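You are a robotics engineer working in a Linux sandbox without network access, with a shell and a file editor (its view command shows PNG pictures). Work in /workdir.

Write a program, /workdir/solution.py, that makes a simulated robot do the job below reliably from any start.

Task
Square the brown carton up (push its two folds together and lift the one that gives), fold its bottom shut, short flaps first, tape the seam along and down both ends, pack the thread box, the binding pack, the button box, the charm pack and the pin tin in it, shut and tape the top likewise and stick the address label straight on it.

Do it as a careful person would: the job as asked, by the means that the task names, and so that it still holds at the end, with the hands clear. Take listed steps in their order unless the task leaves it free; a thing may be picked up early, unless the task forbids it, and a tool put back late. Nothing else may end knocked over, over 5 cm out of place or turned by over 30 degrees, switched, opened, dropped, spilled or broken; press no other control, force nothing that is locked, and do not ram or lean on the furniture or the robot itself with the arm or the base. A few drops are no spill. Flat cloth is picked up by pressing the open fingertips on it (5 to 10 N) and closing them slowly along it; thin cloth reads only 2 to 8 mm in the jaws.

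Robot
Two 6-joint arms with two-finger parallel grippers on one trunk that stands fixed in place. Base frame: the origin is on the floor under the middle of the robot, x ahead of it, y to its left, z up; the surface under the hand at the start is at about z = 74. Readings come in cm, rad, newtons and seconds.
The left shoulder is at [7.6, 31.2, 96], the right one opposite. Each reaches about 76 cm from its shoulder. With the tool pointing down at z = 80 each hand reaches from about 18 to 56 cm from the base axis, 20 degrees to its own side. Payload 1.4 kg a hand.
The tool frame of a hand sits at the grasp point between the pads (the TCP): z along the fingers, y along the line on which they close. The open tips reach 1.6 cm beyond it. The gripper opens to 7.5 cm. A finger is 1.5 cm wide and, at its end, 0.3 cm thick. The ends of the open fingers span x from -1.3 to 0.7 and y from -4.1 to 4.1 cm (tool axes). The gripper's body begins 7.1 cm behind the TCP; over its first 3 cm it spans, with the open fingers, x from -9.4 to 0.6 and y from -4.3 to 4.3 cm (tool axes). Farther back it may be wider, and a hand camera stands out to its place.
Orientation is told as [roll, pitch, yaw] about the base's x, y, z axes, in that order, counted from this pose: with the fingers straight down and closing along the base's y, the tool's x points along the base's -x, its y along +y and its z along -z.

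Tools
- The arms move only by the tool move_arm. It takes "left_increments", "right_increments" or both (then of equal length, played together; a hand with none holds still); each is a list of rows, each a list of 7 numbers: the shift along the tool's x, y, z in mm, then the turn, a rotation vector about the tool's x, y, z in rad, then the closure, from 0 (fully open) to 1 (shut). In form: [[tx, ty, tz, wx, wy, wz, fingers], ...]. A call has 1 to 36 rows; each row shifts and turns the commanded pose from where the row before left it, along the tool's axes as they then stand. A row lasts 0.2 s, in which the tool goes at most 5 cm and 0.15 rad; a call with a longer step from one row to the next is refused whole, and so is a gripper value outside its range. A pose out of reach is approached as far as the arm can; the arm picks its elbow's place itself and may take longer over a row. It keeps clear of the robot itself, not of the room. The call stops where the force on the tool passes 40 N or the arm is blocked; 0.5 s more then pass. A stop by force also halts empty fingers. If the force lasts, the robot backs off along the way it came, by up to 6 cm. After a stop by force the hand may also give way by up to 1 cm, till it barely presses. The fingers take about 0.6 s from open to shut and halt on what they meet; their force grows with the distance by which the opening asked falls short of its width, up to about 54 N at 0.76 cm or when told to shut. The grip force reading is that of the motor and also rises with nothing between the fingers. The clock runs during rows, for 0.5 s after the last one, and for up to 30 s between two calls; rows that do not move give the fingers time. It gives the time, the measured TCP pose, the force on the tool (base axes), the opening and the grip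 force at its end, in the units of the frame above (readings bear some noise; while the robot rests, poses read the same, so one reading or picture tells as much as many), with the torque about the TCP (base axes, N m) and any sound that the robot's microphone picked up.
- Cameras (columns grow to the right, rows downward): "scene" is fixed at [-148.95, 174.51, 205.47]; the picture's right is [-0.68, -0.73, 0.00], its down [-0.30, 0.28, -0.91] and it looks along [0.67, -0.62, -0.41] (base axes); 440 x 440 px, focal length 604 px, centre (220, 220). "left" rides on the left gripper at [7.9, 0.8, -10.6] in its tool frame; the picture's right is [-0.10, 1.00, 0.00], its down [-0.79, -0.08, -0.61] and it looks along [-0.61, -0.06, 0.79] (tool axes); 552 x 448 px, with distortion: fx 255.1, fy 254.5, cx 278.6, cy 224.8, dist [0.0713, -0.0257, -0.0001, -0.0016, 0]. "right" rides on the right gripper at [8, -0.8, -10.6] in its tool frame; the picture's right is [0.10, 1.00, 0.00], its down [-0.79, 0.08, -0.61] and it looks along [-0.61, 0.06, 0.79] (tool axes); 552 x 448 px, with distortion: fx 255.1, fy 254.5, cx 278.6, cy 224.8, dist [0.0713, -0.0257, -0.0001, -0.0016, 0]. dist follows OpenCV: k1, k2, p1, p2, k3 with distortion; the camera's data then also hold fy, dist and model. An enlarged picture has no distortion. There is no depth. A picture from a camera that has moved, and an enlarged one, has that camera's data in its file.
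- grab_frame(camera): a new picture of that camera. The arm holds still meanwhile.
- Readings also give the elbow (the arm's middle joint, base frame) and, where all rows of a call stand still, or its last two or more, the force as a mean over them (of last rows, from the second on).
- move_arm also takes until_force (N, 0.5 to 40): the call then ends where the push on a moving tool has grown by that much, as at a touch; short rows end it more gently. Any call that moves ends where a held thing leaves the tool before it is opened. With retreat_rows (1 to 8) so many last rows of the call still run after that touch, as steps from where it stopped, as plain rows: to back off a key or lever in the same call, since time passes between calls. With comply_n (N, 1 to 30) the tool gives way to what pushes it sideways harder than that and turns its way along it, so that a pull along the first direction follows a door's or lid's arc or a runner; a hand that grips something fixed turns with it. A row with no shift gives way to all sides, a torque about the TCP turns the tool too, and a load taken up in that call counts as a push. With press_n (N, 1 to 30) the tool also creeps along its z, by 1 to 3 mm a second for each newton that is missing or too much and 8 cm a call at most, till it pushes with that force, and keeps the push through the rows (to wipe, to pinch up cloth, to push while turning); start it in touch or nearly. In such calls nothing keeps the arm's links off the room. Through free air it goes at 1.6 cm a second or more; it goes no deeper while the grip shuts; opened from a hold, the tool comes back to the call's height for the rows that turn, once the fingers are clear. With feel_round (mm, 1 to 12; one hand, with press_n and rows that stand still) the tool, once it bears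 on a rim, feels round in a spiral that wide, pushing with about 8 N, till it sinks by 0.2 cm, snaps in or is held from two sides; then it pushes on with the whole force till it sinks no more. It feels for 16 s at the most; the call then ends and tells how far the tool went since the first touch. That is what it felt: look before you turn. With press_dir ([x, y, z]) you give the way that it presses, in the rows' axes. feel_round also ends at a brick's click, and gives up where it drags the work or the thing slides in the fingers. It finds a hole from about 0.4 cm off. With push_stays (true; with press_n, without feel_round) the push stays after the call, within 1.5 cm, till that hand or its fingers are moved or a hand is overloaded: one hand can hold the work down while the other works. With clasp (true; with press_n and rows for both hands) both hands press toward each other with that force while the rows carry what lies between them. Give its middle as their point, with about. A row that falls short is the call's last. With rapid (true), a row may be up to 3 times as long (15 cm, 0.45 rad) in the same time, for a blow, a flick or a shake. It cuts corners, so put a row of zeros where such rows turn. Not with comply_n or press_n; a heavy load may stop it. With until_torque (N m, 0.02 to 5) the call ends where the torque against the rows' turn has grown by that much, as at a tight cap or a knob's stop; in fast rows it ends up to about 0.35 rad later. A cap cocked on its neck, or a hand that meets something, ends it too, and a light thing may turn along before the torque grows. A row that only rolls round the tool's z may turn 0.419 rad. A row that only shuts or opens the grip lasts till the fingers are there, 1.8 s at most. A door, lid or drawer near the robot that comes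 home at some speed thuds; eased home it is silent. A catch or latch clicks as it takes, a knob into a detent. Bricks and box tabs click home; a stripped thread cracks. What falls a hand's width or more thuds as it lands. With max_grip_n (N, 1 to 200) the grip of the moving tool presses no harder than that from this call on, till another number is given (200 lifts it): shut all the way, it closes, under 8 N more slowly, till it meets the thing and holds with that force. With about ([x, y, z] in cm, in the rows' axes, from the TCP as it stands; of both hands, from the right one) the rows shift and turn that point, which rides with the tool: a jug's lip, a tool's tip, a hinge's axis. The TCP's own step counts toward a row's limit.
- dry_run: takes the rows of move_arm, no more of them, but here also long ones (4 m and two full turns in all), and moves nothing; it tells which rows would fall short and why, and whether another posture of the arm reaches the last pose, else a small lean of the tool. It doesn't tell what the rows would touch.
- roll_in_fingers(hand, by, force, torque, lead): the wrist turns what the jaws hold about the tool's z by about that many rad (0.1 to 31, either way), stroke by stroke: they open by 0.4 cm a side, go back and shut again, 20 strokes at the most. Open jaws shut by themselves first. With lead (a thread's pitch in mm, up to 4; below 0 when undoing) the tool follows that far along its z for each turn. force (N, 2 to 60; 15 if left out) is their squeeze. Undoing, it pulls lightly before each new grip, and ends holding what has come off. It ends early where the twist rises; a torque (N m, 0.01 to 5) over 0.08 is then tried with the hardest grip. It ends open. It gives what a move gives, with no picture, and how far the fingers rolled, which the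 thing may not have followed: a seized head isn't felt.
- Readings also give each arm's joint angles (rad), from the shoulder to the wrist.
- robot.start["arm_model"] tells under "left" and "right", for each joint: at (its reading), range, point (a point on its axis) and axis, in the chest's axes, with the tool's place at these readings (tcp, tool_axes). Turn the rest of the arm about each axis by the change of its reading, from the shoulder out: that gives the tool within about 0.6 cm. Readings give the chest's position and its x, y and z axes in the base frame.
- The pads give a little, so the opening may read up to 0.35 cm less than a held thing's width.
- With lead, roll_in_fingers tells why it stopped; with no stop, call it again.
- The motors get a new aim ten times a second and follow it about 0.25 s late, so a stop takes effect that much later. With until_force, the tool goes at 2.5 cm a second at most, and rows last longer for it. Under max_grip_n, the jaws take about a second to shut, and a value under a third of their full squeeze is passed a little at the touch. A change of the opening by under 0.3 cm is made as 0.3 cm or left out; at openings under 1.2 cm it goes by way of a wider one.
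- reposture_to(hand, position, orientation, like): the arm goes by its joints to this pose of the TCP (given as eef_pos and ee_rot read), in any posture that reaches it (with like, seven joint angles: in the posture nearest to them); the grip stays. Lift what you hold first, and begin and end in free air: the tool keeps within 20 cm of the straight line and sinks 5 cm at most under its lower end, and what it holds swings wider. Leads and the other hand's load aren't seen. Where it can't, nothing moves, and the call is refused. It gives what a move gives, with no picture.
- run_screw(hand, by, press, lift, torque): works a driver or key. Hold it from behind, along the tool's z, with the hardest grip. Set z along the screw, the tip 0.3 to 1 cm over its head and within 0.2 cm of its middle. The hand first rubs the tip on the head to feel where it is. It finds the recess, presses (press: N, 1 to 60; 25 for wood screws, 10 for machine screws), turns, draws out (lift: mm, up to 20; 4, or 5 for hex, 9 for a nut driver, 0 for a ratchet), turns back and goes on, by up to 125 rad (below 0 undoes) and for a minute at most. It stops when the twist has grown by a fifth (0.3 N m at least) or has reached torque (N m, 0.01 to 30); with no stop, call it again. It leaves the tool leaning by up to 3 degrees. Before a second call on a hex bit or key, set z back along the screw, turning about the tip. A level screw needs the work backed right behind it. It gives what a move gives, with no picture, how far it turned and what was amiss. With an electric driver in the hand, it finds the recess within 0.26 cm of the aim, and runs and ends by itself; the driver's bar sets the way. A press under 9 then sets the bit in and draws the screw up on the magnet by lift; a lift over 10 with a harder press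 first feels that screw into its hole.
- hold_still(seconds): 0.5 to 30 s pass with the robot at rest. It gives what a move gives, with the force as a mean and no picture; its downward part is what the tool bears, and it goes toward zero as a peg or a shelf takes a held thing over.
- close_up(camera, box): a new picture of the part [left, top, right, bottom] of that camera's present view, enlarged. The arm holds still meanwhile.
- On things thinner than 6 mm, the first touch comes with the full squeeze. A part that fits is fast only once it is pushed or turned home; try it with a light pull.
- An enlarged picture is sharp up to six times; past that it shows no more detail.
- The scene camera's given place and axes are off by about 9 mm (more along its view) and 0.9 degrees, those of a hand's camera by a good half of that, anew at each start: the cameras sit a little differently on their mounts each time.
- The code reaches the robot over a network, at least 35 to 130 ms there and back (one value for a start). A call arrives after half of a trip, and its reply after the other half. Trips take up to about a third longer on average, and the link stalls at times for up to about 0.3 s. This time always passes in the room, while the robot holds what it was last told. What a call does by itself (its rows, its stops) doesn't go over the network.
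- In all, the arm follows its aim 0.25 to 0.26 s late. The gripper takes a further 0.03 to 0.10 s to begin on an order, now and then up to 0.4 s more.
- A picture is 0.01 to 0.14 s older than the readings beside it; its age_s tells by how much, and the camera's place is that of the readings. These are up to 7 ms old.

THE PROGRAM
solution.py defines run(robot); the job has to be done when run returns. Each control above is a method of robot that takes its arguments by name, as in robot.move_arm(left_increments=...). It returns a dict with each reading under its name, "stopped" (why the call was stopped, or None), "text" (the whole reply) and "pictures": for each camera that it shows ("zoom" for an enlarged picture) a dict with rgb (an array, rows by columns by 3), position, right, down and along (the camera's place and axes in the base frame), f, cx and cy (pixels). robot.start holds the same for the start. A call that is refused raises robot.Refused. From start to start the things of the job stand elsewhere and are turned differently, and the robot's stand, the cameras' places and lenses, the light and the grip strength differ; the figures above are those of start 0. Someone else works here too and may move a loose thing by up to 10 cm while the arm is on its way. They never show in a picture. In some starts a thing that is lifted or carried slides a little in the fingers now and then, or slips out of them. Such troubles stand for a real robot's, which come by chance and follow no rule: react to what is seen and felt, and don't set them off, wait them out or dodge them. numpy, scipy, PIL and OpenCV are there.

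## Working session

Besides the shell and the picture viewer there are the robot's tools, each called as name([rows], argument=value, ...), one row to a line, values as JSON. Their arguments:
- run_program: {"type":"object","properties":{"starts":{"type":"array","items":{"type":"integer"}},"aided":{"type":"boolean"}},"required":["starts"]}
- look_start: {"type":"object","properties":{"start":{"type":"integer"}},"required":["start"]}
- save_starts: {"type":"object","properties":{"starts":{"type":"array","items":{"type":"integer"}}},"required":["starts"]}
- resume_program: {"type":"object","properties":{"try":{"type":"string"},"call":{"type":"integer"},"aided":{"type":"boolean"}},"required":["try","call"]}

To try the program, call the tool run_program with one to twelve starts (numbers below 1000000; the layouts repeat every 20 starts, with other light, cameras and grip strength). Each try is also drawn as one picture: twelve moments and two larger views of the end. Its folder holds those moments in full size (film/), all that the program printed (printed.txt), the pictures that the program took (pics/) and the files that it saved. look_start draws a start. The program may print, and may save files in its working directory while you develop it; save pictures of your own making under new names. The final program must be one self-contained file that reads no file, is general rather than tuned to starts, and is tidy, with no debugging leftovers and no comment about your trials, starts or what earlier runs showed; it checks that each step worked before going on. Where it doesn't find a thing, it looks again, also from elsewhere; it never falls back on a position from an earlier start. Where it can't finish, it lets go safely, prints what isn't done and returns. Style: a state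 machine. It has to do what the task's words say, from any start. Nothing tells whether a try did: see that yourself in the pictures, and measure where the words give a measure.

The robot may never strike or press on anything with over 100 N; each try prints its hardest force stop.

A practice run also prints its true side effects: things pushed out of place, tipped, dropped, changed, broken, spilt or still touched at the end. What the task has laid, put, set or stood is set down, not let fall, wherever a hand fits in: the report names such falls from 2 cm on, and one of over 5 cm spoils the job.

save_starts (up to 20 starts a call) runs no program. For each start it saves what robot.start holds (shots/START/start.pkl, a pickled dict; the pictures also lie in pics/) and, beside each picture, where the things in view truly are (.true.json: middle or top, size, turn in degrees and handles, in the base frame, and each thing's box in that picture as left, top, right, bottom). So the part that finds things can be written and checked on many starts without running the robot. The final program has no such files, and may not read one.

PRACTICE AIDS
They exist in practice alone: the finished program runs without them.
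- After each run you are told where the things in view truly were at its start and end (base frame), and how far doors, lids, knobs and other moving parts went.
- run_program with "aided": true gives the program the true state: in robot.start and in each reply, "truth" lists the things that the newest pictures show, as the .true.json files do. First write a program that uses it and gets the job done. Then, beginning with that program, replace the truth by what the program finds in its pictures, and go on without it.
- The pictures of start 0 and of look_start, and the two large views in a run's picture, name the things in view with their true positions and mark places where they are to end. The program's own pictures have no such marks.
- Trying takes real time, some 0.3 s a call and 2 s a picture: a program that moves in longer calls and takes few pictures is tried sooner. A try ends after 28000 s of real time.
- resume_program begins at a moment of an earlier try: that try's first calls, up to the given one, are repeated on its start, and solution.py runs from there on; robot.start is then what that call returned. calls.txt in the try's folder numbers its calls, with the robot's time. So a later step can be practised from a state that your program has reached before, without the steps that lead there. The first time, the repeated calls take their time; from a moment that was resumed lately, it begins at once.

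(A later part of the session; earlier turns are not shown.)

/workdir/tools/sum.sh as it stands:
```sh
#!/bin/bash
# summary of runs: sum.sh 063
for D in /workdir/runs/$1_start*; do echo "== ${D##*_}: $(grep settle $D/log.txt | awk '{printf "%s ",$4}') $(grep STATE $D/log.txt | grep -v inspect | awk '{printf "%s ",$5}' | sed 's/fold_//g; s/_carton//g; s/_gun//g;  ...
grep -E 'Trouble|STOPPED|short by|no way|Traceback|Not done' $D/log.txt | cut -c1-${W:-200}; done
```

run_program(starts=[66,67,68,69,70,71,72,73,74,75,76,77], aided=true)

```text
start 66: the program ran to its end; ended at 1565 s after 784 calls; force stops 0; side effects: binding pack was let fall 2 cm into its place; picture: runs/084_start66/film.png
truly, at the start (base frame, cm): brown carton middle [40.9, -4.7, 74.2], turned -93.0 degrees; thread box middle [56.0, 25.0, 76.1], turned -90.0 degrees; brown carton inside top [36.4, -4.5, 82.3], turned -93.0 degrees; binding pack middle [47.0, 25.0, 75.6], turned -90.0 degrees; button box middle [38.0, 26.0, 75.9], turned -90.0 degrees; charm pack middle [53.0, 14.3, 75.8], turned -90.0 degrees; pin tin middle [41.0, 14.5, 75.7], turned -90.0 degrees; address label middle [59.5, -32.8, 81.5], turned -83.0 degrees; red tape gun middle [44.9, -47.0, 76.9], turned 0.0 degrees; brown carton right bottom flap middle [31.1, -23.7, 74.5], turned to -0.0 degrees (shut 90.0, open 0.0); brown carton right wall middle [39.9, -24.2, 74.5], turned to 2.0 degrees (shut 90.0, open 0.0); brown carton back bottom flap middle [30.9, -20.2, 75.1], turned to 0.0 degrees (shut 90.0, open 0.0); brown carton back wall middle [40.0, -20.7, 75.1], turned to 178.0 degrees (shut 90.0, open 0.0); brown carton right top flap middle [48.6, -24.6, 74.5], turned to -0.0 degrees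 (shut 90.0, open 0.0); brown carton back top flap middle [49.2, -21.1, 75.1], turned to 0.0 degrees (shut 90.0, open 0.0); order board middle [47.0, 20.5, 74.3], turned -90.0 degrees
truly, at the end (base frame, cm): brown carton middle [45.1, 4.1, 79.2], turned -14.0 degrees; address label middle [42.4, -7.5, 84.5], turned -104.0 degrees; red tape gun middle [45.0, -47.1, 76.9], turned 0.0 degrees; order board middle [47.0, 20.5, 74.3], turned -90.0 degrees; label feeder middle [62.0, -32.5, 77.7], turned -83.0 degrees; brown carton back wall middle [41.4, -11.9, 79.2], turned to 91.3 degrees (shut 90.0, open 0.0); brown carton back top flap middle [42.4, -7.9, 84.3], turned to 90.2 degrees (shut 90.0, open 0.0)
truly, parts that move: brown carton right bottom flap turns from 90 (shut) to 0 (open) degrees: -0 at the start, -0 to 156.6 on the way, 89.7 at the end; brown carton right wall turns from 90 (shut) to 0 (open) degrees: 2 at the start, 2 to 135 on the way, 88.7 at the end; brown carton back bottom flap turns from 90 (shut) to 0 (open) degrees: 0 at the start, -2.4 to 90.4 on the way, 90 at the end; brown carton back wall turns from 90 (shut) to 0 (open) degrees: 178 at the start, 45 to 178 on the way, 91.3 at the end; brown carton right top flap turns from 90 (shut) to 0 (open) degrees: -0 at the start, -4 to 131.6 on the way, 89.9 at the end; brown carton back top flap turns from 90 (shut) to 0 (open) degrees: 0 at the start, 0 to 90.3 on the way, 90.2 at the end; brown carton left wall turns from 90 (shut) to 0 (open) degrees: 2 at the start, 2 to 94.9 on the way, 88.7 at the end; brown carton left bottom flap turns from 90 (shut) to 0 (open) degrees: 0 at the start, 0 to 152.4 on the way, 89.7 at the end
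Trouble in turn_over: an arm was stopped: stopped in row 14 (left hand): the arm was blocked (hand on something outside); the commanded pose is now the measured one.

start 67: the program ran to its end; ended at 1358 s after 679 calls; force stops 0; side effects: none; picture: runs/084_start67/film.png
truly, at the start (base frame, cm): brown carton middle [37.8, -8.9, 74.2], turned -95.0 degrees; thread box middle [54.3, 25.2, 76.1], turned -80.0 degrees; brown carton inside top [33.4, -8.6, 82.3], turned -95.0 degrees; binding pack middle [45.4, 23.7, 75.6], turned -80.0 degrees; button box middle [36.4, 23.2, 75.9], turned -80.0 degrees; charm pack middle [53.1, 14.2, 75.8], turned -80.0 degrees; pin tin middle [41.3, 12.4, 75.7], turned -80.0 degrees; address label middle [59.5, -30.1, 81.5], turned -82.0 degrees; brown carton left bottom flap middle [29.4, -4.7, 74.8], turned to 0.0 degrees (shut 90.0, open 0.0); brown carton front bottom flap middle [28.7, -8.2, 74.2], turned to 0.0 degrees (shut 90.0, open 0.0); brown carton left wall middle [38.1, -5.4, 74.8], turned to 2.0 degrees (shut 90.0, open 0.0); order board middle [46.2, 19.3, 74.3], turned -80.0 degrees; brown carton back bottom flap middle [27.4, -24.1, 75.1], turned to 0.0 degrees (shut 90.0, open 0.0); brown carton back wall middle [36.5, -24.8, 75.1], turned to 178.0 degrees (shut 90.0, open 0.0); brown carton left top flap middle [46.8, -6.1, 74.8], turned to 0.0 degrees (shut 90.0, open 0.0); brown carton front top flap middle [46.9, -9.7, 74.2], turned to 0.0 degrees (shut 90.0, open 0.0)
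truly, at the end (base frame, cm): brown carton middle [45.0, 3.7, 79.2], turned -13.0 degrees; address label middle [42.4, -7.9, 84.5], turned -103.0 degrees; red tape gun middle [45.0, -47.5, 76.9], turned -4.0 degrees; order board middle [46.2, 19.3, 74.3], turned -80.0 degrees; brown carton back wall middle [41.3, -12.2, 79.2], turned to 90.4 degrees (shut 90.0, open 0.0); label feeder middle [62.0, -29.8, 77.7], turned -82.0 degrees; brown carton back top flap middle [42.2, -8.3, 84.3], turned to 90.2 degrees (shut 90.0, open 0.0)
truly, parts that move: brown carton left bottom flap turns from 90 (shut) to 0 (open) degrees: 0 at the start, 0 to 152.3 on the way, 89.7 at the end; brown carton front bottom flap turns from 90 (shut) to 0 (open) degrees: 0 at the start, -1.9 to 90.3 on the way, 90 at the end; brown carton left wall turns from 90 (shut) to 0 (open) degrees: 2 at the start, 2 to 95.3 on the way, 89.6 at the end; brown carton back bottom flap turns from 90 (shut) to 0 (open) degrees: 0 at the start, -3.2 to 90.4 on the way, 90 at the end; brown carton back wall turns from 90 (shut) to 0 (open) degrees: 178 at the start, 45 to 178 on the way, 90.4 at the end; brown carton left top flap turns from 90 (shut) to 0 (open) degrees: 0 at the start, 0 to 137.9 on the way, 89.9 at the end; brown carton front top flap turns from 90 (shut) to 0 (open) degrees: 0 at the start, -2.1 to 90.3 on the way, 90.1 at the end; brown carton back top flap turns from 90 (shut) to 0 (open) degrees: 0 at the start, 0 to 90.3 on the way, 90.2 at the end

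start 68: the program ran to its end; ended at 1396 s after 695 calls; force stops 0; side effects: none; picture: runs/084_start68/film.png
truly, at the start (base frame, cm): brown carton middle [40.3, -9.4, 74.2], turned -90.0 degrees; thread box middle [55.1, 28.6, 76.1], turned -83.0 degrees; brown carton inside top [35.8, -9.5, 82.3], turned -90.0 degrees; binding pack middle [46.1, 27.6, 75.6], turned -83.0 degrees; button box middle [37.1, 27.5, 75.9], turned -83.0 degrees; charm pack middle [53.3, 17.6, 75.8], turned -83.0 degrees; pin tin middle [41.4, 16.4, 75.7], turned -83.0 degrees; address label middle [59.7, -29.4, 81.5], turned -99.0 degrees; brown carton front bottom flap middle [31.1, -9.5, 74.2], turned to 0.0 degrees (shut 90.0, open 0.0); brown carton left bottom flap middle [31.5, -5.9, 74.8], turned to 0.0 degrees (shut 90.0, open 0.0); brown carton left wall middle [40.3, -5.9, 74.8], turned to 2.0 degrees (shut 90.0, open 0.0); brown carton back bottom flap middle [31.2, -25.5, 75.1], turned to 0.0 degrees (shut 90.0, open 0.0); brown carton back wall middle [40.3, -25.4, 75.1], turned to 178.0 degrees (shut 90.0, open 0.0); brown carton right bottom flap middle [31.6, -29.0, 74.5], turned to -0.0 degrees (shut 90.0, open 0.0); brown carton right wall middle [40.3, -29.0, 74.5], turned to 2.0 degrees (shut 90.0, open 0.0); brown carton left top flap middle [49.0, -5.9, 74.8], turned to 0.0 degrees (shut 90.0, open 0.0)
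truly, at the end (base frame, cm): brown carton middle [42.9, 3.2, 79.2], turned -13.0 degrees; address label middle [39.9, -8.8, 84.5], turned -104.0 degrees; red tape gun middle [43.3, -46.2, 76.9], turned -1.0 degrees; order board middle [46.7, 23.1, 74.3], turned -83.0 degrees; brown carton back wall middle [39.2, -12.8, 79.2], turned to 90.4 degrees (shut 90.0, open 0.0); brown carton back top flap middle [40.1, -8.8, 84.3], turned to 90.3 degrees (shut 90.0, open 0.0); label feeder middle [62.3, -29.9, 77.7], turned -100.0 degrees
truly, parts that move: brown carton front bottom flap turns from 90 (shut) to 0 (open) degrees: 0 at the start, -2.5 to 90.3 on the way, 90 at the end; brown carton left bottom flap turns from 90 (shut) to 0 (open) degrees: 0 at the start, 0 to 152.4 on the way, 89.7 at the end; brown carton left wall turns from 90 (shut) to 0 (open) degrees: 2 at the start, 2 to 94.7 on the way, 89.6 at the end; brown carton back bottom flap turns from 90 (shut) to 0 (open) degrees: 0 at the start, -2.7 to 90.3 on the way, 90 at the end; brown carton back wall turns from 90 (shut) to 0 (open) degrees: 178 at the start, 45 to 178 on the way, 90.4 at the end; brown carton right bottom flap turns from 90 (shut) to 0 (open) degrees: -0 at the start, -0 to 148.7 on the way, 89.7 at the end; brown carton right wall turns from 90 (shut) to 0 (open) degrees: 2 at the start, 2 to 135 on the way, 89.6 at the end; brown carton left top flap turns from 90 (shut) to 0 (open) degrees: 0 at the start, 0 to 137.9 on the way, 90 at the end
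Trouble in pack: the hand missed the button box.

start 69: the program ran to its end; ended at 1423 s after 711 calls; force stops 0; side effects: none; picture: runs/084_start69/film.png
truly, at the start (base frame, cm): brown carton middle [36.2, -6.3, 74.2], turned -60.0 degrees; thread box middle [56.9, 27.2, 76.1], turned -90.0 degrees; brown carton inside top [32.4, -8.6, 82.3], turned -60.0 degrees; binding pack middle [47.9, 27.3, 75.6], turned -90.0 degrees; button box middle [38.9, 28.3, 75.9], turned -90.0 degrees; charm pack middle [53.9, 16.6, 75.8], turned -90.0 degrees; pin tin middle [41.9, 16.8, 75.7], turned -90.0 degrees; address label middle [61.9, -31.2, 81.5], turned -86.0 degrees; brown carton left bottom flap middle [26.9, -7.7, 74.8], turned to 0.0 degrees (shut 90.0, open 0.0); brown carton front bottom flap middle [28.3, -10.9, 74.2], turned to 0.0 degrees (shut 90.0, open 0.0); brown carton left wall middle [34.4, -3.3, 74.8], turned to 2.0 degrees (shut 90.0, open 0.0); brown carton back bottom flap middle [36.4, -24.7, 75.1], turned to 0.0 degrees (shut 90.0, open 0.0); brown carton left top flap middle [42.0, 1.2, 74.8], turned to 0.0 degrees (shut 90.0, open 0.0); brown carton back wall middle [44.3, -20.1, 75.1], turned to 178.0 degrees (shut 90.0, open 0.0); brown carton front top flap middle [44.1, -1.7, 74.2], turned to 0.0 degrees (shut 90.0, open 0.0); brown carton right bottom flap middle [38.5, -27.5, 74.5], turned to -0.0 degrees (shut 90.0, open 0.0)
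truly, at the end (base frame, cm): brown carton middle [44.7, 3.9, 79.2], turned -13.0 degrees; address label middle [42.1, -7.7, 84.5], turned -103.0 degrees; red tape gun middle [42.5, -48.3, 76.9], turned 1.0 degrees; order board middle [47.9, 22.8, 74.3], turned -90.0 degrees; brown carton back wall middle [41.0, -12.1, 79.2], turned to 90.5 degrees (shut 90.0, open 0.0); label feeder middle [64.5, -31.1, 77.7], turned -86.0 degrees; brown carton back top flap middle [42.0, -8.1, 84.3], turned to 90.2 degrees (shut 90.0, open 0.0)
truly, parts that move: brown carton left bottom flap turns from 90 (shut) to 0 (open) degrees: 0 at the start, 0 to 152.2 on the way, 89.7 at the end; brown carton front bottom flap turns from 90 (shut) to 0 (open) degrees: 0 at the start, -1.7 to 90.3 on the way, 90 at the end; brown carton left wall turns from 90 (shut) to 0 (open) degrees: 2 at the start, 2 to 93.6 on the way, 89.5 at the end; brown carton back bottom flap turns from 90 (shut) to 0 (open) degrees: 0 at the start, -3.2 to 90.4 on the way, 90 at the end; brown carton left top flap turns from 90 (shut) to 0 (open) degrees: 0 at the start, 0 to 137.9 on the way, 89.9 at the end; brown carton back wall turns from 90 (shut) to 0 (open) degrees: 178 at the start, 45 to 178 on the way, 90.5 at the end; brown carton front top flap turns from 90 (shut) to 0 (open) degrees: 0 at the start, -2.2 to 90.3 on the way, 90.1 at the end; brown carton right bottom flap turns from 90 (shut) to 0 (open) degrees: -0 at the start, -0 to 155 on the way, 89.7 at the end

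start 70: the program ran to its end; ended at 1338 s after 660 calls; force stops 0; side effects: none; picture: runs/084_start70/film.png
truly, at the start (base frame, cm): brown carton middle [39.5, -8.5, 74.2], turned -90.0 degrees; thread box middle [56.0, 25.0, 76.1], turned -90.0 degrees; brown carton inside top [35.0, -8.5, 82.3], turned -90.0 degrees; binding pack middle [47.0, 25.0, 75.6], turned -90.0 degrees; button box middle [38.0, 26.0, 75.9], turned -90.0 degrees; charm pack middle [53.0, 14.3, 75.8], turned -90.0 degrees; pin tin middle [41.0, 14.5, 75.7], turned -90.0 degrees; address label middle [59.9, -31.0, 81.5], turned -90.0 degrees; brown carton left bottom flap middle [30.8, -5.0, 74.8], turned to 0.0 degrees (shut 90.0, open 0.0); brown carton front bottom flap middle [30.4, -8.5, 74.2], turned to 0.0 degrees (shut 90.0, open 0.0); brown carton left wall middle [39.5, -5.0, 74.8], turned to 2.0 degrees (shut 90.0, open 0.0); brown carton back bottom flap middle [30.4, -24.5, 75.1], turned to 0.0 degrees (shut 90.0, open 0.0); brown carton back wall middle [39.5, -24.5, 75.1], turned to 178.0 degrees (shut 90.0, open 0.0); brown carton left top flap middle [48.2, -5.0, 74.8], turned to 0.0 degrees (shut 90.0, open 0.0); brown carton front top flap middle [48.6, -8.5, 74.2], turned to 0.0 degrees (shut 90.0, open 0.0); brown carton right bottom flap middle [30.8, -28.0, 74.5], turned to -0.0 degrees (shut 90.0, open 0.0)
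truly, at the end (base frame, cm): brown carton middle [44.9, 3.9, 79.2], turned -13.0 degrees; address label middle [42.2, -7.8, 84.5], turned -103.0 degrees; red tape gun middle [45.1, -47.2, 76.9], turned 0.0 degrees; order board middle [47.0, 20.5, 74.3], turned -90.0 degrees; label feeder middle [62.5, -31.0, 77.7], turned -90.0 degrees; brown carton back wall middle [41.3, -12.1, 79.2], turned to 90.4 degrees (shut 90.0, open 0.0); brown carton back top flap middle [42.3, -8.1, 84.3], turned to 90.2 degrees (shut 90.0, open 0.0)
truly, parts that move: brown carton left bottom flap turns from 90 (shut) to 0 (open) degrees: 0 at the start, 0 to 152.4 on the way, 89.7 at the end; brown carton front bottom flap turns from 90 (shut) to 0 (open) degrees: 0 at the start, -3.1 to 90.3 on the way, 90 at the end; brown carton left wall turns from 90 (shut) to 0 (open) degrees: 2 at the start, 2 to 97.4 on the way, 89.6 at the end; brown carton back bottom flap turns from 90 (shut) to 0 (open) degrees: 0 at the start, -3.8 to 90.4 on the way, 90 at the end; brown carton back wall turns from 90 (shut) to 0 (open) degrees: 178 at the start, 45 to 178 on the way, 90.4 at the end; brown carton left top flap turns from 90 (shut) to 0 (open) degrees: 0 at the start, 0 to 137.9 on the way, 89.9 at the end; brown carton front top flap turns from 90 (shut) to 0 (open) degrees: 0 at the start, -2.1 to 90.3 on the way, 90.1 at the end; brown carton right bottom flap turns from 90 (shut) to 0 (open) degrees: -0 at the start, -0 to 155.9 on the way, 89.7 at the end

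start 71: the program ran to its end; ended at 1318 s after 663 calls; force stops 0; side effects: none; picture: runs/084_start71/film.png
truly, at the start (base frame, cm): brown carton middle [39.5, -8.5, 74.2], turned -90.0 degrees; thread box middle [56.0, 25.0, 76.1], turned -90.0 degrees; brown carton inside top [35.0, -8.5, 82.3], turned -90.0 degrees; binding pack middle [47.0, 25.0, 75.6], turned -90.0 degrees; button box middle [38.0, 26.0, 75.9], turned -90.0 degrees; charm pack middle [53.0, 14.3, 75.8], turned -90.0 degrees; pin tin middle [41.0, 14.5, 75.7], turned -90.0 degrees; address label middle [59.9, -31.0, 81.5], turned -90.0 degrees; brown carton front bottom flap middle [30.4, -8.5, 74.2], turned to 0.0 degrees (shut 90.0, open 0.0); brown carton left bottom flap middle [30.8, -5.0, 74.8], turned to 0.0 degrees (shut 90.0, open 0.0); brown carton back bottom flap middle [30.4, -24.5, 75.1], turned to 0.0 degrees (shut 90.0, open 0.0); brown carton left wall middle [39.5, -5.0, 74.8], turned to 2.0 degrees (shut 90.0, open 0.0); order board middle [47.0, 20.5, 74.3], turned -90.0 degrees; brown carton back wall middle [39.5, -24.5, 75.1], turned to 178.0 degrees (shut 90.0, open 0.0); brown carton right bottom flap middle [30.8, -28.0, 74.5], turned to -0.0 degrees (shut 90.0, open 0.0); brown carton right wall middle [39.5, -28.0, 74.5], turned to 2.0 degrees (shut 90.0, open 0.0)
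truly, at the end (base frame, cm): brown carton middle [44.0, 3.2, 79.2], turned -15.0 degrees; address label middle [40.6, -8.3, 84.5], turned -105.0 degrees; red tape gun middle [45.1, -47.1, 76.9], turned 0.0 degrees; order board middle [47.0, 20.5, 74.3], turned -90.0 degrees; brown carton back wall middle [39.7, -12.6, 79.2], turned to 90.4 degrees (shut 90.0, open 0.0); label feeder middle [62.5, -31.0, 77.7], turned -90.0 degrees; brown carton back top flap middle [40.8, -8.7, 84.3], turned to 90.2 degrees (shut 90.0, open 0.0)
truly, parts that move: brown carton front bottom flap turns from 90 (shut) to 0 (open) degrees: 0 at the start, -1.8 to 90.3 on the way, 90 at the end; brown carton left bottom flap turns from 90 (shut) to 0 (open) degrees: 0 at the start, 0 to 152.4 on the way, 89.7 at the end; brown carton back bottom flap turns from 90 (shut) to 0 (open) degrees: 0 at the start, -2.9 to 90.3 on the way, 90 at the end; brown carton left wall turns from 90 (shut) to 0 (open) degrees: 2 at the start, 2 to 97.4 on the way, 89.6 at the end; brown carton back wall turns from 90 (shut) to 0 (open) degrees: 178 at the start, 45 to 178 on the way, 90.4 at the end; brown carton right bottom flap turns from 90 (shut) to 0 (open) degrees: -0 at the start, -0 to 153.1 on the way, 89.7 at the end; brown carton right wall turns from 90 (shut) to 0 (open) degrees: 2 at the start, 2 to 135 on the way, 89.6 at the end; brown carton right top flap turns from 90 (shut) to 0 (open) degrees: -0 at the start, -0 to 143.5 on the way, 89.9 at the end

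start 72: the program ran to its end; ended at 1356 s after 658 calls; force stops 0; side effects: none; picture: runs/084_start72/film.png
truly, at the start (base frame, cm): brown carton middle [39.5, -8.5, 74.2], turned -90.0 degrees; thread box middle [56.0, 25.0, 76.1], turned -90.0 degrees; brown carton inside top [35.0, -8.5, 82.3], turned -90.0 degrees; binding pack middle [47.0, 25.0, 75.6], turned -90.0 degrees; button box middle [38.0, 26.0, 75.9], turned -90.0 degrees; charm pack middle [53.0, 14.3, 75.8], turned -90.0 degrees; pin tin middle [41.0, 14.5, 75.7], turned -90.0 degrees; address label middle [59.9, -31.0, 81.5], turned -90.0 degrees; order board middle [47.0, 20.5, 74.3], turned -90.0 degrees; brown carton left bottom flap middle [30.8, -5.0, 74.8], turned to 0.0 degrees (shut 90.0, open 0.0); brown carton front bottom flap middle [30.4, -8.5, 74.2], turned to 0.0 degrees (shut 90.0, open 0.0); brown carton left wall middle [39.5, -5.0, 74.8], turned to 2.0 degrees (shut 90.0, open 0.0); brown carton back bottom flap middle [30.4, -24.5, 75.1], turned to 0.0 degrees (shut 90.0, open 0.0); brown carton back wall middle [39.5, -24.5, 75.1], turned to 178.0 degrees (shut 90.0, open 0.0); brown carton left top flap middle [48.2, -5.0, 74.8], turned to 0.0 degrees (shut 90.0, open 0.0); brown carton front top flap middle [48.6, -8.5, 74.2], turned to 0.0 degrees (shut 90.0, open 0.0)
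truly, at the end (base frame, cm): brown carton middle [44.6, 3.6, 79.2], turned -13.0 degrees; address label middle [41.8, -8.0, 84.5], turned -103.0 degrees; red tape gun middle [45.4, -47.3, 76.9], turned 0.0 degrees; order board middle [47.0, 20.5, 74.3], turned -90.0 degrees; brown carton back wall middle [41.0, -12.4, 79.2], turned to 90.4 degrees (shut 90.0, open 0.0); label feeder middle [62.5, -31.0, 77.7], turned -90.0 degrees; brown carton back top flap middle [41.9, -8.5, 84.3], turned to 90.2 degrees (shut 90.0, open 0.0)
truly, parts that move: brown carton left bottom flap turns from 90 (shut) to 0 (open) degrees: 0 at the start, 0 to 152.3 on the way, 89.7 at the end; brown carton front bottom flap turns from 90 (shut) to 0 (open) degrees: 0 at the start, -1.5 to 90.3 on the way, 90 at the end; brown carton left wall turns from 90 (shut) to 0 (open) degrees: 2 at the start, 2 to 135 on the way, 89.6 at the end; brown carton back bottom flap turns from 90 (shut) to 0 (open) degrees: 0 at the start, -3 to 90.4 on the way, 90 at the end; brown carton back wall turns from 90 (shut) to 0 (open) degrees: 178 at the start, 45 to 178 on the way, 90.4 at the end; brown carton left top flap turns from 90 (shut) to 0 (open) degrees: 0 at the start, 0 to 137.9 on the way, 90 at the end; brown carton front top flap turns from 90 (shut) to 0 (open) degrees: 0 at the start, -2.1 to 90.3 on the way, 90.1 at the end; brown carton back top flap turns from 90 (shut) to 0 (open) degrees: 0 at the start, 0 to 90.3 on the way, 90.2 at the end

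start 73: the program ran to its end; ended at 1379 s after 665 calls; force stops 0; side effects: none; picture: runs/084_start73/film.png
truly, at the start (base frame, cm): brown carton middle [39.5, -8.5, 74.2], turned -90.0 degrees; thread box middle [56.0, 25.0, 76.1], turned -90.0 degrees; brown carton inside top [35.0, -8.5, 82.3], turned -90.0 degrees; binding pack middle [47.0, 25.0, 75.6], turned -90.0 degrees; button box middle [38.0, 26.0, 75.9], turned -90.0 degrees; charm pack middle [53.0, 14.3, 75.8], turned -90.0 degrees; pin tin middle [41.0, 14.5, 75.7], turned -90.0 degrees; address label middle [59.9, -31.0, 81.5], turned -90.0 degrees; brown carton front bottom flap middle [30.4, -8.5, 74.2], turned to 0.0 degrees (shut 90.0, open 0.0); brown carton left bottom flap middle [30.8, -5.0, 74.8], turned to 0.0 degrees (shut 90.0, open 0.0); brown carton left wall middle [39.5, -5.0, 74.8], turned to 2.0 degrees (shut 90.0, open 0.0); brown carton back bottom flap middle [30.4, -24.5, 75.1], turned to 0.0 degrees (shut 90.0, open 0.0); brown carton back wall middle [39.5, -24.5, 75.1], turned to 178.0 degrees (shut 90.0, open 0.0); brown carton right bottom flap middle [30.8, -28.0, 74.5], turned to -0.0 degrees (shut 90.0, open 0.0); brown carton left top flap middle [48.2, -5.0, 74.8], turned to 0.0 degrees (shut 90.0, open 0.0); brown carton front top flap middle [48.6, -8.5, 74.2], turned to 0.0 degrees (shut 90.0, open 0.0)
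truly, at the end (base frame, cm): brown carton middle [43.8, 4.2, 79.2], turned -10.0 degrees; address label middle [41.6, -7.7, 84.5], turned -100.0 degrees; red tape gun middle [45.1, -47.3, 76.9], turned 0.0 degrees; order board middle [47.0, 20.5, 74.3], turned -90.0 degrees; label feeder middle [62.5, -31.0, 77.7], turned -90.0 degrees; brown carton back wall middle [41.0, -12.0, 79.2], turned to 90.4 degrees (shut 90.0, open 0.0); brown carton back top flap middle [41.7, -8.0, 84.3], turned to 90.3 degrees (shut 90.0, open 0.0)
truly, parts that move: brown carton front bottom flap turns from 90 (shut) to 0 (open) degrees: 0 at the start, -2.3 to 90.3 on the way, 90 at the end; brown carton left bottom flap turns from 90 (shut) to 0 (open) degrees: 0 at the start, 0 to 152.2 on the way, 89.7 at the end; brown carton left wall turns from 90 (shut) to 0 (open) degrees: 2 at the start, 2 to 96.6 on the way, 89.6 at the end; brown carton back bottom flap turns from 90 (shut) to 0 (open) degrees: 0 at the start, -2.8 to 90.4 on the way, 90 at the end; brown carton back wall turns from 90 (shut) to 0 (open) degrees: 178 at the start, 45 to 178 on the way, 90.4 at the end; brown carton right bottom flap turns from 90 (shut) to 0 (open) degrees: -0 at the start, -0 to 153.2 on the way, 89.7 at the end; brown carton left top flap turns from 90 (shut) to 0 (open) degrees: 0 at the start, 0 to 137.9 on the way, 90 at the end; brown carton front top flap turns from 90 (shut) to 0 (open) degrees: 0 at the start, -2.2 to 90.3 on the way, 90.1 at the end

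start 74: the program ran to its end; ended at 1330 s after 664 calls; force stops 0; side effects: none; picture: runs/084_start74/film.png
truly, at the start (base frame, cm): brown carton middle [39.5, -8.5, 74.2], turned -90.0 degrees; thread box middle [56.0, 25.0, 76.1], turned -90.0 degrees; brown carton inside top [35.0, -8.5, 82.3], turned -90.0 degrees; binding pack middle [47.0, 25.0, 75.6], turned -90.0 degrees; button box middle [38.0, 26.0, 75.9], turned -90.0 degrees; charm pack middle [53.0, 14.3, 75.8], turned -90.0 degrees; pin tin middle [41.0, 14.5, 75.7], turned -90.0 degrees; address label middle [59.9, -31.0, 81.5], turned -90.0 degrees; brown carton left bottom flap middle [30.8, -5.0, 74.8], turned to 0.0 degrees (shut 90.0, open 0.0); brown carton front bottom flap middle [30.4, -8.5, 74.2], turned to 0.0 degrees (shut 90.0, open 0.0); brown carton left wall middle [39.5, -5.0, 74.8], turned to 2.0 degrees (shut 90.0, open 0.0); order board middle [47.0, 20.5, 74.3], turned -90.0 degrees; brown carton back bottom flap middle [30.4, -24.5, 75.1], turned to 0.0 degrees (shut 90.0, open 0.0); brown carton back wall middle [39.5, -24.5, 75.1], turned to 178.0 degrees (shut 90.0, open 0.0); brown carton left top flap middle [48.2, -5.0, 74.8], turned to 0.0 degrees (shut 90.0, open 0.0); brown carton front top flap middle [48.6, -8.5, 74.2], turned to 0.0 degrees (shut 90.0, open 0.0)
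truly, at the end (base frame, cm): brown carton middle [43.7, 3.5, 79.2], turned -14.0 degrees; address label middle [40.4, -8.1, 84.5], turned -104.0 degrees; red tape gun middle [45.0, -46.9, 76.9], turned -1.0 degrees; order board middle [46.9, 20.5, 74.3], turned -90.0 degrees; brown carton back wall middle [39.8, -12.4, 79.2], turned to 90.5 degrees (shut 90.0, open 0.0); label feeder middle [62.5, -31.0, 77.7], turned -90.0 degrees; brown carton back top flap middle [40.8, -8.4, 84.3], turned to 90.2 degrees (shut 90.0, open 0.0)
truly, parts that move: brown carton left bottom flap turns from 90 (shut) to 0 (open) degrees: 0 at the start, 0 to 152.5 on the way, 89.7 at the end; brown carton front bottom flap turns from 90 (shut) to 0 (open) degrees: 0 at the start, -1.9 to 90.3 on the way, 90 at the end; brown carton left wall turns from 90 (shut) to 0 (open) degrees: 2 at the start, 2 to 97.6 on the way, 89.5 at the end; brown carton back bottom flap turns from 90 (shut) to 0 (open) degrees: 0 at the start, -3 to 90.3 on the way, 90 at the end; brown carton back wall turns from 90 (shut) to 0 (open) degrees: 178 at the start, 45 to 178 on the way, 90.5 at the end; brown carton left top flap turns from 90 (shut) to 0 (open) degrees: 0 at the start, 0 to 137.9 on the way, 90 at the end; brown carton front top flap turns from 90 (shut) to 0 (open) degrees: 0 at the start, -2.2 to 90.3 on the way, 90.1 at the end; brown carton right bottom flap turns from 90 (shut) to 0 (open) degrees: -0 at the start, -0 to 152.4 on the way, 89.7 at the end

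start 75: the program ran to its end; ended at 1351 s after 679 calls; force stops 0; side effects: none; picture: runs/084_start75/film.png
truly, at the start (base frame, cm): brown carton middle [39.5, -8.5, 74.2], turned -90.0 degrees; thread box middle [56.0, 25.0, 76.1], turned -90.0 degrees; brown carton inside top [35.0, -8.5, 82.3], turned -90.0 degrees; binding pack middle [47.0, 25.0, 75.6], turned -90.0 degrees; button box middle [38.0, 26.0, 75.9], turned -90.0 degrees; charm pack middle [53.0, 14.3, 75.8], turned -90.0 degrees; pin tin middle [41.0, 14.5, 75.7], turned -90.0 degrees; address label middle [59.9, -31.0, 81.5], turned -90.0 degrees; brown carton left bottom flap middle [30.8, -5.0, 74.8], turned to 0.0 degrees (shut 90.0, open 0.0); brown carton front bottom flap middle [30.4, -8.5, 74.2], turned to 0.0 degrees (shut 90.0, open 0.0); brown carton left wall middle [39.5, -5.0, 74.8], turned to 2.0 degrees (shut 90.0, open 0.0); brown carton back bottom flap middle [30.4, -24.5, 75.1], turned to 0.0 degrees (shut 90.0, open 0.0); brown carton back wall middle [39.5, -24.5, 75.1], turned to 178.0 degrees (shut 90.0, open 0.0); brown carton left top flap middle [48.2, -5.0, 74.8], turned to 0.0 degrees (shut 90.0, open 0.0); brown carton front top flap middle [48.6, -8.5, 74.2], turned to 0.0 degrees (shut 90.0, open 0.0); brown carton right bottom flap middle [30.8, -28.0, 74.5], turned to -0.0 degrees (shut 90.0, open 0.0)
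truly, at the end (base frame, cm): brown carton middle [43.5, 4.6, 79.2], turned -9.0 degrees; address label middle [41.3, -7.7, 84.5], turned -99.0 degrees; red tape gun middle [44.9, -46.7, 76.9], turned 0.0 degrees; order board middle [47.0, 20.5, 74.3], turned -90.0 degrees; label feeder middle [62.5, -31.0, 77.7], turned -90.0 degrees; brown carton back wall middle [41.1, -11.6, 79.2], turned to 90.4 degrees (shut 90.0, open 0.0); brown carton back top flap middle [41.7, -7.6, 84.3], turned to 90.3 degrees (shut 90.0, open 0.0)
truly, parts that move: brown carton left bottom flap turns from 90 (shut) to 0 (open) degrees: 0 at the start, 0 to 152.4 on the way, 89.7 at the end; brown carton front bottom flap turns from 90 (shut) to 0 (open) degrees: 0 at the start, -2.5 to 90.3 on the way, 90 at the end; brown carton left wall turns from 90 (shut) to 0 (open) degrees: 2 at the start, 2 to 135 on the way, 89.6 at the end; brown carton back bottom flap turns from 90 (shut) to 0 (open) degrees: 0 at the start, -2.2 to 90.3 on the way, 90 at the end; brown carton back wall turns from 90 (shut) to 0 (open) degrees: 178 at the start, 45 to 178 on the way, 90.4 at the end; brown carton left top flap turns from 90 (shut) to 0 (open) degrees: 0 at the start, 0 to 137.9 on the way, 90 at the end; brown carton front top flap turns from 90 (shut) to 0 (open) degrees: 0 at the start, -2.1 to 90.3 on the way, 90.1 at the end; brown carton right bottom flap turns from 90 (shut) to 0 (open) degrees: -0 at the start, -0 to 152.4 on the way, 89.7 at the end

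start 76: the program ran to its end; ended at 1350 s after 683 calls; force stops 0; side effects: none; picture: runs/084_start76/film.png
truly, at the start (base frame, cm): brown carton middle [39.5, -8.5, 74.2], turned -90.0 degrees; thread box middle [56.0, 25.0, 76.1], turned -90.0 degrees; brown carton inside top [35.0, -8.5, 82.3], turned -90.0 degrees; binding pack middle [47.0, 25.0, 75.6], turned -90.0 degrees; button box middle [38.0, 26.0, 75.9], turned -90.0 degrees; charm pack middle [53.0, 14.3, 75.8], turned -90.0 degrees; pin tin middle [41.0, 14.5, 75.7], turned -90.0 degrees; address label middle [59.9, -31.0, 81.5], turned -90.0 degrees; brown carton back wall middle [39.5, -24.5, 75.1], turned to 178.0 degrees (shut 90.0, open 0.0); brown carton back bottom flap middle [30.4, -24.5, 75.1], turned to 0.0 degrees (shut 90.0, open 0.0); brown carton front bottom flap middle [30.4, -8.5, 74.2], turned to 0.0 degrees (shut 90.0, open 0.0); brown carton left wall middle [39.5, -5.0, 74.8], turned to 2.0 degrees (shut 90.0, open 0.0); brown carton right wall middle [39.5, -28.0, 74.5], turned to 2.0 degrees (shut 90.0, open 0.0); brown carton right bottom flap middle [30.8, -28.0, 74.5], turned to -0.0 degrees (shut 90.0, open 0.0); brown carton left bottom flap middle [30.8, -5.0, 74.8], turned to 0.0 degrees (shut 90.0, open 0.0); brown carton back top flap middle [48.6, -24.5, 75.1], turned to 0.0 degrees (shut 90.0, open 0.0)
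truly, at the end (base frame, cm): brown carton middle [43.6, 3.1, 79.2], turned -12.0 degrees; address label middle [40.9, -8.9, 84.5], turned -102.0 degrees; red tape gun middle [45.0, -47.0, 76.9], turned 0.0 degrees; order board middle [47.0, 20.5, 74.3], turned -90.0 degrees; brown carton back wall middle [40.4, -12.9, 79.2], turned to 90.4 degrees (shut 90.0, open 0.0); label feeder middle [62.5, -31.0, 77.7], turned -90.0 degrees; brown carton back top flap middle [41.2, -8.9, 84.3], turned to 90.2 degrees (shut 90.0, open 0.0)
truly, parts that move: brown carton back wall turns from 90 (shut) to 0 (open) degrees: 178 at the start, 45 to 178 on the way, 90.4 at the end; brown carton back bottom flap turns from 90 (shut) to 0 (open) degrees: 0 at the start, -3.5 to 90.3 on the way, 90 at the end; brown carton front bottom flap turns from 90 (shut) to 0 (open) degrees: 0 at the start, -2.7 to 90.3 on the way, 90 at the end; brown carton left wall turns from 90 (shut) to 0 (open) degrees: 2 at the start, 2 to 97.3 on the way, 89.6 at the end; brown carton right wall turns from 90 (shut) to 0 (open) degrees: 2 at the start, 2 to 135 on the way, 89.6 at the end; brown carton right bottom flap turns from 90 (shut) to 0 (open) degrees: -0 at the start, -0 to 151.7 on the way, 89.7 at the end; brown carton left bottom flap turns from 90 (shut) to 0 (open) degrees: 0 at the start, 0 to 152.4 on the way, 89.7 at the end; brown carton back top flap turns from 90 (shut) to 0 (open) degrees: 0 at the start, 0 to 90.3 on the way, 90.2 at the end

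start 77: the program ran to its end; ended at 1382 s after 681 calls; force stops 0; side effects: none; picture: runs/084_start77/film.png
truly, at the start (base frame, cm): brown carton middle [39.5, -8.5, 74.2], turned -90.0 degrees; thread box middle [56.0, 25.0, 76.1], turned -90.0 degrees; brown carton inside top [35.0, -8.5, 82.3], turned -90.0 degrees; binding pack middle [47.0, 25.0, 75.6], turned -90.0 degrees; button box middle [38.0, 26.0, 75.9], turned -90.0 degrees; charm pack middle [53.0, 14.3, 75.8], turned -90.0 degrees; pin tin middle [41.0, 14.5, 75.7], turned -90.0 degrees; address label middle [59.9, -31.0, 81.5], turned -90.0 degrees; brown carton left bottom flap middle [30.8, -5.0, 74.8], turned to 0.0 degrees (shut 90.0, open 0.0); brown carton front bottom flap middle [30.4, -8.5, 74.2], turned to 0.0 degrees (shut 90.0, open 0.0); brown carton left wall middle [39.5, -5.0, 74.8], turned to 2.0 degrees (shut 90.0, open 0.0); brown carton back bottom flap middle [30.4, -24.5, 75.1], turned to 0.0 degrees (shut 90.0, open 0.0); brown carton right bottom flap middle [30.8, -28.0, 74.5], turned to -0.0 degrees (shut 90.0, open 0.0); brown carton back wall middle [39.5, -24.5, 75.1], turned to 178.0 degrees (shut 90.0, open 0.0); brown carton left top flap middle [48.2, -5.0, 74.8], turned to 0.0 degrees (shut 90.0, open 0.0); brown carton front top flap middle [48.6, -8.5, 74.2], turned to 0.0 degrees (shut 90.0, open 0.0)
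truly, at the end (base frame, cm): brown carton middle [43.0, 3.4, 79.2], turned -13.0 degrees; address label middle [40.6, -9.0, 84.5], turned -103.0 degrees; red tape gun middle [44.5, -46.9, 76.9], turned 0.0 degrees; order board middle [47.0, 20.5, 74.3], turned -90.0 degrees; brown carton back wall middle [39.7, -12.6, 79.2], turned to 91.0 degrees (shut 90.0, open 0.0); label feeder middle [62.5, -31.0, 77.7], turned -90.0 degrees; brown carton back top flap middle [40.5, -8.7, 84.3], turned to 90.3 degrees (shut 90.0, open 0.0)
truly, parts that move: brown carton left bottom flap turns from 90 (shut) to 0 (open) degrees: 0 at the start, 0 to 153.3 on the way, 89.7 at the end; brown carton front bottom flap turns from 90 (shut) to 0 (open) degrees: 0 at the start, -2 to 90.3 on the way, 90 at the end; brown carton left wall turns from 90 (shut) to 0 (open) degrees: 2 at the start, 2 to 95.6 on the way, 89 at the end; brown carton back bottom flap turns from 90 (shut) to 0 (open) degrees: 0 at the start, -3.8 to 90.4 on the way, 90 at the end; brown carton right bottom flap turns from 90 (shut) to 0 (open) degrees: -0 at the start, -0 to 153.7 on the way, 89.7 at the end; brown carton back wall turns from 90 (shut) to 0 (open) degrees: 178 at the start, 45 to 178 on the way, 91 at the end; brown carton left top flap turns from 90 (shut) to 0 (open) degrees: 0 at the start, 0 to 137.9 on the way, 90 at the end; brown carton front top flap turns from 90 (shut) to 0 (open) degrees: 0 at the start, -2.2 to 90.3 on the way, 90.1 at the end
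```

```bash
cd /workdir; tools/sum.sh 084 | grep -A2 -E "start(66|68)" | cut -c1-420; python3 tools/margins.py 084; sed -n '/STATE 2 5 turn_over/,/STATE 3 0 tape/p' runs/084_start66/log.txt | grep -v "STATE.*inspect" | cut -c1-230
```

```text
== start66: oooooooooooooooooo  align square stand short move long tape check_tape turn_over recover slide stand pack look_in shove look_in pack look_in shove move look_in shove look_in shove move look_in pack look_in pack look_in pack look_in move short short long move tape check_tape align label check_label return return rest 
264    STOPPED stopped in row 14 (left hand): the arm was blocked (hand on something outside); the commanded pose is now the measured one | left joints allow a turn about the tool's z of: [3.491, -0.6
264 PRINT Trouble in turn_over: an arm was stopped: stopped in row 14 (left hand): the arm was blocked (hand on something outside); the commanded pose is now the measured one.
--
== start68: oooooooooooooooooo  align square stand short move long tape check_tape turn_over stand pack look_in shove look_in pack look_in shove look_in pack recover pack look_in pack look_in pack look_in move short long tape check_tape align label check_label return return rest 
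367 PRINT Trouble in pack: the hand missed the button box.
== start69: oooooooooooooooooo  align align square stand short move long tape check_tape turn_over stand pack look_in shove look_in pack look_in shove look_in pack look_in pack look_in pack look_in move short long tape check_tape align label check_label return return rest 
carton q 333 med 0.89 0.42@084_66:276 0.52@084_66:276 0.53@084_66:276 0.83@084_67:172 0.83@084_75:113 0.85@084_67:131 0.85@084_67:258
carton err 330 med 0.13 0.38@084_70:237 0.38@084_70:99 0.37@084_70:156 0.37@084_73:100 0.36@084_70:77 0.33@084_70:241 0.30@084_70:113
carton yaw err 330 med 0.35 1.05@084_75:155 1.05@084_66:129 0.99@084_75:99 0.97@084_75:113 0.96@084_70:77 0.96@084_67:118 0.95@084_70:156
gun share 72 med 0.85 0.79@084_74:662 0.80@084_74:29 0.82@084_69:709 0.82@084_71:29 0.83@084_66:29 0.83@084_66:782 0.83@084_68:693
label share 36 med 0.91 0.87@084_72:27 0.89@084_74:608 0.90@084_67:27 0.90@084_67:623 0.90@084_71:607 0.90@084_71:646 0.90@084_75:27
tape min 24 med 10.50 7.00@084_72:234 8.00@084_69:286 8.00@084_73:238 8.00@084_77:253 9.00@084_66:254 9.00@084_67:597 9.00@084_71:236
tape unseen 24 med 0.00 0.00@084_77:600 0.00@084_77:253 0.00@084_76:600 0.00@084_76:253 0.00@084_75:596 0.00@084_75:237 0.00@084_74:580
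roller miss 568 med 0.65 1.80@084_75:554 1.49@084_75:558 1.48@084_76:583 1.47@084_75:560 1.45@084_75:567 1.38@084_75:556 1.34@084_69:593
roller aside 568 med 0.10 0.90@084_70:218 0.67@084_76:583 0.62@084_76:234 0.58@084_67:235 0.54@084_77:232 0.54@084_66:235 0.51@084_75:577
shut 24 med 0.32 0.19@084_68:179 0.22@084_68:542 0.22@084_75:165 0.23@084_70:166 0.23@084_77:180 0.24@084_70:506 0.26@084_76:180
cut 24 med 52.00 52.00@084_77:585 52.00@084_77:238 52.00@084_76:585 52.00@084_76:238 52.00@084_75:581 52.00@084_75:222 52.00@084_74:565
down 60 med -0.21 -2.00@084_66:446 -0.99@084_70:405 -0.96@084_66:492 -0.82@084_76:425 -0.80@084_71:408 -0.80@084_77:424 -0.77@084_66:357
grasp 61 med -0.10 -0.37@084_70:314 -0.36@084_67:296 -0.36@084_70:350 -0.33@084_66:314 -0.32@084_67:332 -0.28@084_66:462 -0.27@084_68:387
flap open 51 med 0.26 0.24@084_73:263 0.24@084_73:426 0.24@084_75:263 0.24@084_75:424 0.25@084_66:121 0.25@084_66:298 0.25@084_66:382
patch gain 86 med 15.50 5.06@084_75:346 5.31@084_73:348 5.69@084_68:359 5.81@084_70:343 6.19@084_76:362 6.31@084_67:361 6.31@084_77:364
258 STATE 2 5 turn_over 1
264    STOPPED stopped in row 14 (left hand): the arm was blocked (hand on something outside); the commanded pose is now the measured one | left joints allow a turn about the tool's z of: [3.491, -0.698] / right joints allow a tur
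264    ! stopped in row 14 (left hand): the arm was blocked (hand on something outside); the commanded pose is now the measured one
264 PRINT Trouble in turn_over: an arm was stopped: stopped in row 14 (left hand): the arm was blocked (hand on something outside); the commanded pose is now the measured one.
264 STATE 2 5 recover 1
276 carton stands (46.5 -6.1 138.3) sh -1 fl (90 90 90 90) un (0 0 0 0) q 0.52 | err (-2.48 -3.25 -5.49) sh 2 (89 90 0 89) res 0.08
276 carton stands (46.57 -6.11 138.3) sh -1 fl (90 90 90 90) un (0 0 0 0) q 0.53 | err (-2.4 -3.26 -5.48) sh 1 (89 90 0 89) res 0.08
276 carton lying (49.11 -2.84 143.6) sh -2 fl (0 0 0 -0) un (90 90 90 90) q 0.89 | err (0.13 0.01 -0.19) sh 0 (-0 0 0 -1) res 0.08
276 carton stands (46.48 -6.24 137.4) sh -2 fl (-10 19 103 16) un (90 90 90 90) q 0.42 | err (-2.49 -3.39 -6.34) sh 0 (-10 19 103 15) res 0.08
280 carton lying (49.13 -2.79 143.3) sh -2 fl (0 0 0 0) un (90 90 90 90) q 0.87 | err (0.14 0.08 -0.43) sh -0 (-0 0 -1 -1) res 0.06
280 STATE 2 5 slide 1
292 carton lying (40.65 -8.45 92.56) sh -2 fl (0 0 0 0) un (90 90 90 90) q 0.90 | err (0.01 -0.07 -0.18) sh 0 (-0 0 0 -1) res 0.06
292 STATE 2 5 stand 1
298 flap 0.25
307 carton stands (42.84 -7.05 149.3) sh -2 fl (-0 3 0 -1) un (90 90 90 90) q 0.89 | err (0.12 0.02 -0.68) sh 0 (-1 3 -1 -0) res 0.08
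307 STATE 2 5 pack 1
310 NONE err None true (47 25 75.6) -90.00 tilt 0
310 NONE err None true (38 26 75.9) -90.00 tilt 0
314 grasp (-0.09 0.07 -0.33) (0 0 0)
315 thread box 4.85
319    in hand thread box (0.01 0.01 0.15 -1.23 0.56) 0.90 | err (0.37 -0.08 -0.02) 0.91
321 down (0.02 0.02 -0.34) 4.94
328 carton stands (42.85 -7.06 149.3) sh -2 fl (0 2 1 -1) un (90 90 90 90) q 0.89 | err (0.12 0.02 -0.75) sh 0 (-0 2 1 -0) res 0.07
328 STATE 2 5 look_in 1
330    inside thread(0 3.5 -3 -1.1 1) moved (-0.12 -0.02 0)
330    patch thread box 17.56 0.00 -4.50
330 STATE 2 5 shove 1
341 carton stands (42.85 -7.06 149.3) sh -2 fl (0 2 0 -1) un (90 90 90 90) q 0.89 | err (0.12 0.01 -0.67) sh 0 (-0 2 -0 -0) res 0.08
341 STATE 2 5 look_in 2
343    inside thread(1.9 3.6 -3.1 3 3) moved (-0.12 -0.01 0)
343    patch thread box 15.31 0.00 -2.25
343 STATE 2 4 pack 1
346 NONE err None true (47 25 75.6) -90.00 tilt 0
346    find button box (37.33 25.65 90.04) 27 0.86 0.56 0.54 NONE err None true (38 26 75.9) -90.00 tilt 0
350 grasp (0.12 0.06 -0.13) (0 0 0)
351 binding pack 4.35
355    in hand binding pack (-0.04 -0.01 0.14 -12.01 0.26) 0.88 | err (0.37 -0.07 -0.06) 1.68
357 down (-0.14 -0.03 -0.77) 4.41
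364 carton stands (42.22 -6.59 150) sh -2 fl (-0 1 0 -1) un (90 90 90 90) q 0.90 | err (0.11 0.01 -0.55) sh 0 (-1 3 -1 -0) res 0.09
364 STATE 2 4 look_in 1
366    inside thread(1.9 3.6 -3.1 3.5 3) binding(-1.2 -3.8 -3.7 -3.5 3) moved (-0.11 -0.01 0)
366    patch binding pack 9.19 0.00 -5.50
366 STATE 2 4 shove 1
377 carton stands (41.56 -5.54 147.8) sh -2 fl (-0 1 1 -1) un (90 90 90 90) q 0.90 | err (0.14 0.01 -0.46) sh 0 (-1 2 0 -0) res 0.08
377 STATE 2 4 move_carton 1
377 shift left 3 (44.01 2.67 90.37) (0.48 -0.32 -0.82)
382 flap 0.25
390 carton stands (42.69 -6.83 148.8) sh -2 fl (-0 1 0 -0) un (90 90 90 90) q 0.89 | err (0.13 -0.01 -0.62) sh 0 (-1 3 -1 -0) res 0.07
390 STATE 2 4 look_in 2
392    inside thread(1.8 3.6 -3.1 3.6 3) binding(-1.1 -4.2 -3.7 2.6 3) moved (-0.13 0.01 0)
392    patch binding pack 8.88 0.00 -5.50
392 STATE 2 4 shove 2
403 carton stands (41.92 -6.39 151.2) sh -2 fl (0 2 1 -0) un (90 90 90 90) q 0.90 | err (0.15 0.02 -0.48) sh 0 (-0 3 0 -0) res 0.08
403 STATE 2 4 look_in 3
405    inside thread(1.7 3.5 -3.1 3.3 3) binding(-1.1 -4 -3.7 0.3 3) moved (-0.15 -0.02 0)
405    patch binding pack 9.19 0.00 -5.75
405 STATE 2 4 shove 3
416 carton stands (41.08 -5.47 149.9) sh -2 fl (-0 1 -0 -0) un (90 90 90 90) q 0.90 | err (0.15 0.03 -0.64) sh 0 (-0 2 -1 -0) res 0.07
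416 STATE 2 4 move_carton 2
416 shift left 3 (43.2 2.78 90.37) (0.49 -0.29 -0.82)
421 flap 0.25
430 carton stands (42.8 -6.99 148.9) sh -2 fl (-0 1 -0 0) un (90 90 90 90) q 0.89 | err (0.12 0.03 -0.57) sh 0 (-0 3 -1 -0) res 0.07
430 STATE 2 4 look_in 4
432    inside thread(1.6 3.6 -3.1 2.5 3) binding(-1.3 -3.5 -3.7 -7.5 3) moved (-0.12 -0.03 0)
432    patch binding pack 8.81 0.00 -6.00
432 STATE 2 3 pack 1
435    find button box (37.33 25.73 89.8) 31 0.86 0.55 0.50 NONE err None true (38 26 75.9) -90.00 tilt 0
439 grasp (0.09 -0.04 -0.1) (0 0 0)
440 button box 4.07
444    in hand button box (0.09 -0.04 0.03 3.98 0.51) 0.88 | err (0.32 -0.01 0.13) 0.50
446 down (-0.31 0.43 -2) 4.12
453 carton stands (42.61 -6.83 149.1) sh -2 fl (0 1 -0 -0) un (90 90 90 90) q 0.90 | err (0.13 0.03 -0.72) sh 0 (-0 3 -1 -0) res 0.07
453 STATE 2 3 look_in 1
455    inside thread(1.6 3.6 -3.1 2.2 3) binding(-1.3 -3.6 -3.7 -9.8 3) button(-7.7 -3 -1.8 8.2 25) moved (-0.13 -0.03 0)
455    patch button box 24.06 2.88 -10.50
455 STATE 2 2 pack 1
458    find pin tin (40.54 13.99 -0) 60 0.86 0.91 0.90  err (0.37 -0.2 0.05 -0) true (41 14.5 75.7) -90.00 tilt 0
462 grasp (0.13 0.09 -0.28) (0 0 0)
463 charm pack 5.54
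467    in hand charm pack (0.17 -0.03 0.04 -0 0.97) 0.90 | err (0.3 0.02 0.08) -0.12
469 down (0.03 0.08 -0.09) 5.56
476 carton stands (42.62 -6.84 149.1) sh -2 fl (0 1 0 -0) un (90 90 90 90) q 0.89 | err (0.13 0.01 -0.67) sh 0 (-0 3 -0 -0) res 0.07
476 STATE 2 2 look_in 1
478    inside thread(1.6 3.6 -3.1 2.2 3) binding(-1.4 -3.5 -3.7 -9.8 3) button(-7.7 -3.1 -1.8 7.2 25) charm(-0.7 -3.2 -1.5 -0.8 3) moved (-0.13 -0.01 0)
478    patch charm pack 15.31 0.00 -3.00
478 STATE 2 1 pack 1
485 grasp (0.05 0.05 -0.24) (0 0 0)
486 pin tin 5.27
490    in hand pin tin (0.1 -0.02 0.03 -0.32 1.23) 0.89 | err (0.38 -0.11 0.07) 0.39
492 down (0.19 0.58 -0.96) 5.29
499 carton stands (42.73 -7.02 149.4) sh -2 fl (0 1 0 0) un (90 90 90 90) q 0.90 | err (0.14 0.02 -0.56) sh 0 (-0 3 -0 -0) res 0.08
499 STATE 2 1 look_in 1
501    inside thread(1.6 3.5 -3.1 3 3) binding(-1.3 -3.7 -3.7 -10 3) button(-8.7 -3.7 -2.5 66 90) charm(-0.5 -3.5 -1.5 -3 3) pin(-6.9 4 -3.4 -1 0) moved (-0.14 -0.02 0)
501    patch pin tin 36.50 11.75 -9.25
505 carton stands (42.74 -7.02 149.4) sh -2 fl (0 0 1 0) un (90 90 90 90) q 0.90 | err (0.15 0.02 -0.54) sh 0 (-0 2 1 -0) res 0.08
505 STATE 3 0 move_carton 1
505 shift left 3 (44.91 1.17 90.37) (0.49 -0.29 -0.82)
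510 flap 0.25
519 carton stands (44.15 -8.51 148.4) sh -2 fl (0 1 0 2) un (90 90 90 90) q 0.90 | err (0.14 -0 -0.5) sh 0 (-0 2 -1 0) res 0.07
519 STATE 3 0 fold_short 1
541 carton stands (43.74 -9.15 146.9) sh -2 fl (83 79 1 0) un (90 90 90 90) q 0.88 | err (0.07 0.03 -0.75) sh 0 (-1 0 0 -0) res 0.08
541 STATE 3 0 fold_short 2
563 carton stands (43.54 -9.73 146.9) sh -2 fl (83 80 1 0) un (90 90 90 90) q 0.88 | err (0.07 0.02 -0.72) sh 0 (-1 -0 0 -0) res 0.07
563 STATE 3 0 fold_long 1
606 carton stands (43.22 -10.29 148.3) sh -0 fl (88 88 51 53) un (90 90 90 90) q 0.90 | err (0.16 -0.03 -0.31) sh 1 (-0 0 0 2) res 0.10
606 STATE 3 0 move_carton 2
606 drag (0 0) 1.50
622 carton stands (43.87 -8.94 146.1) sh -0 fl (90 89 53 55) un (90 90 90 90) q 0.90 | err (0.17 -0.04 -0.31) sh 1 (1 0 1 2) res 0.10
622 STATE 3 0 tape 1
```

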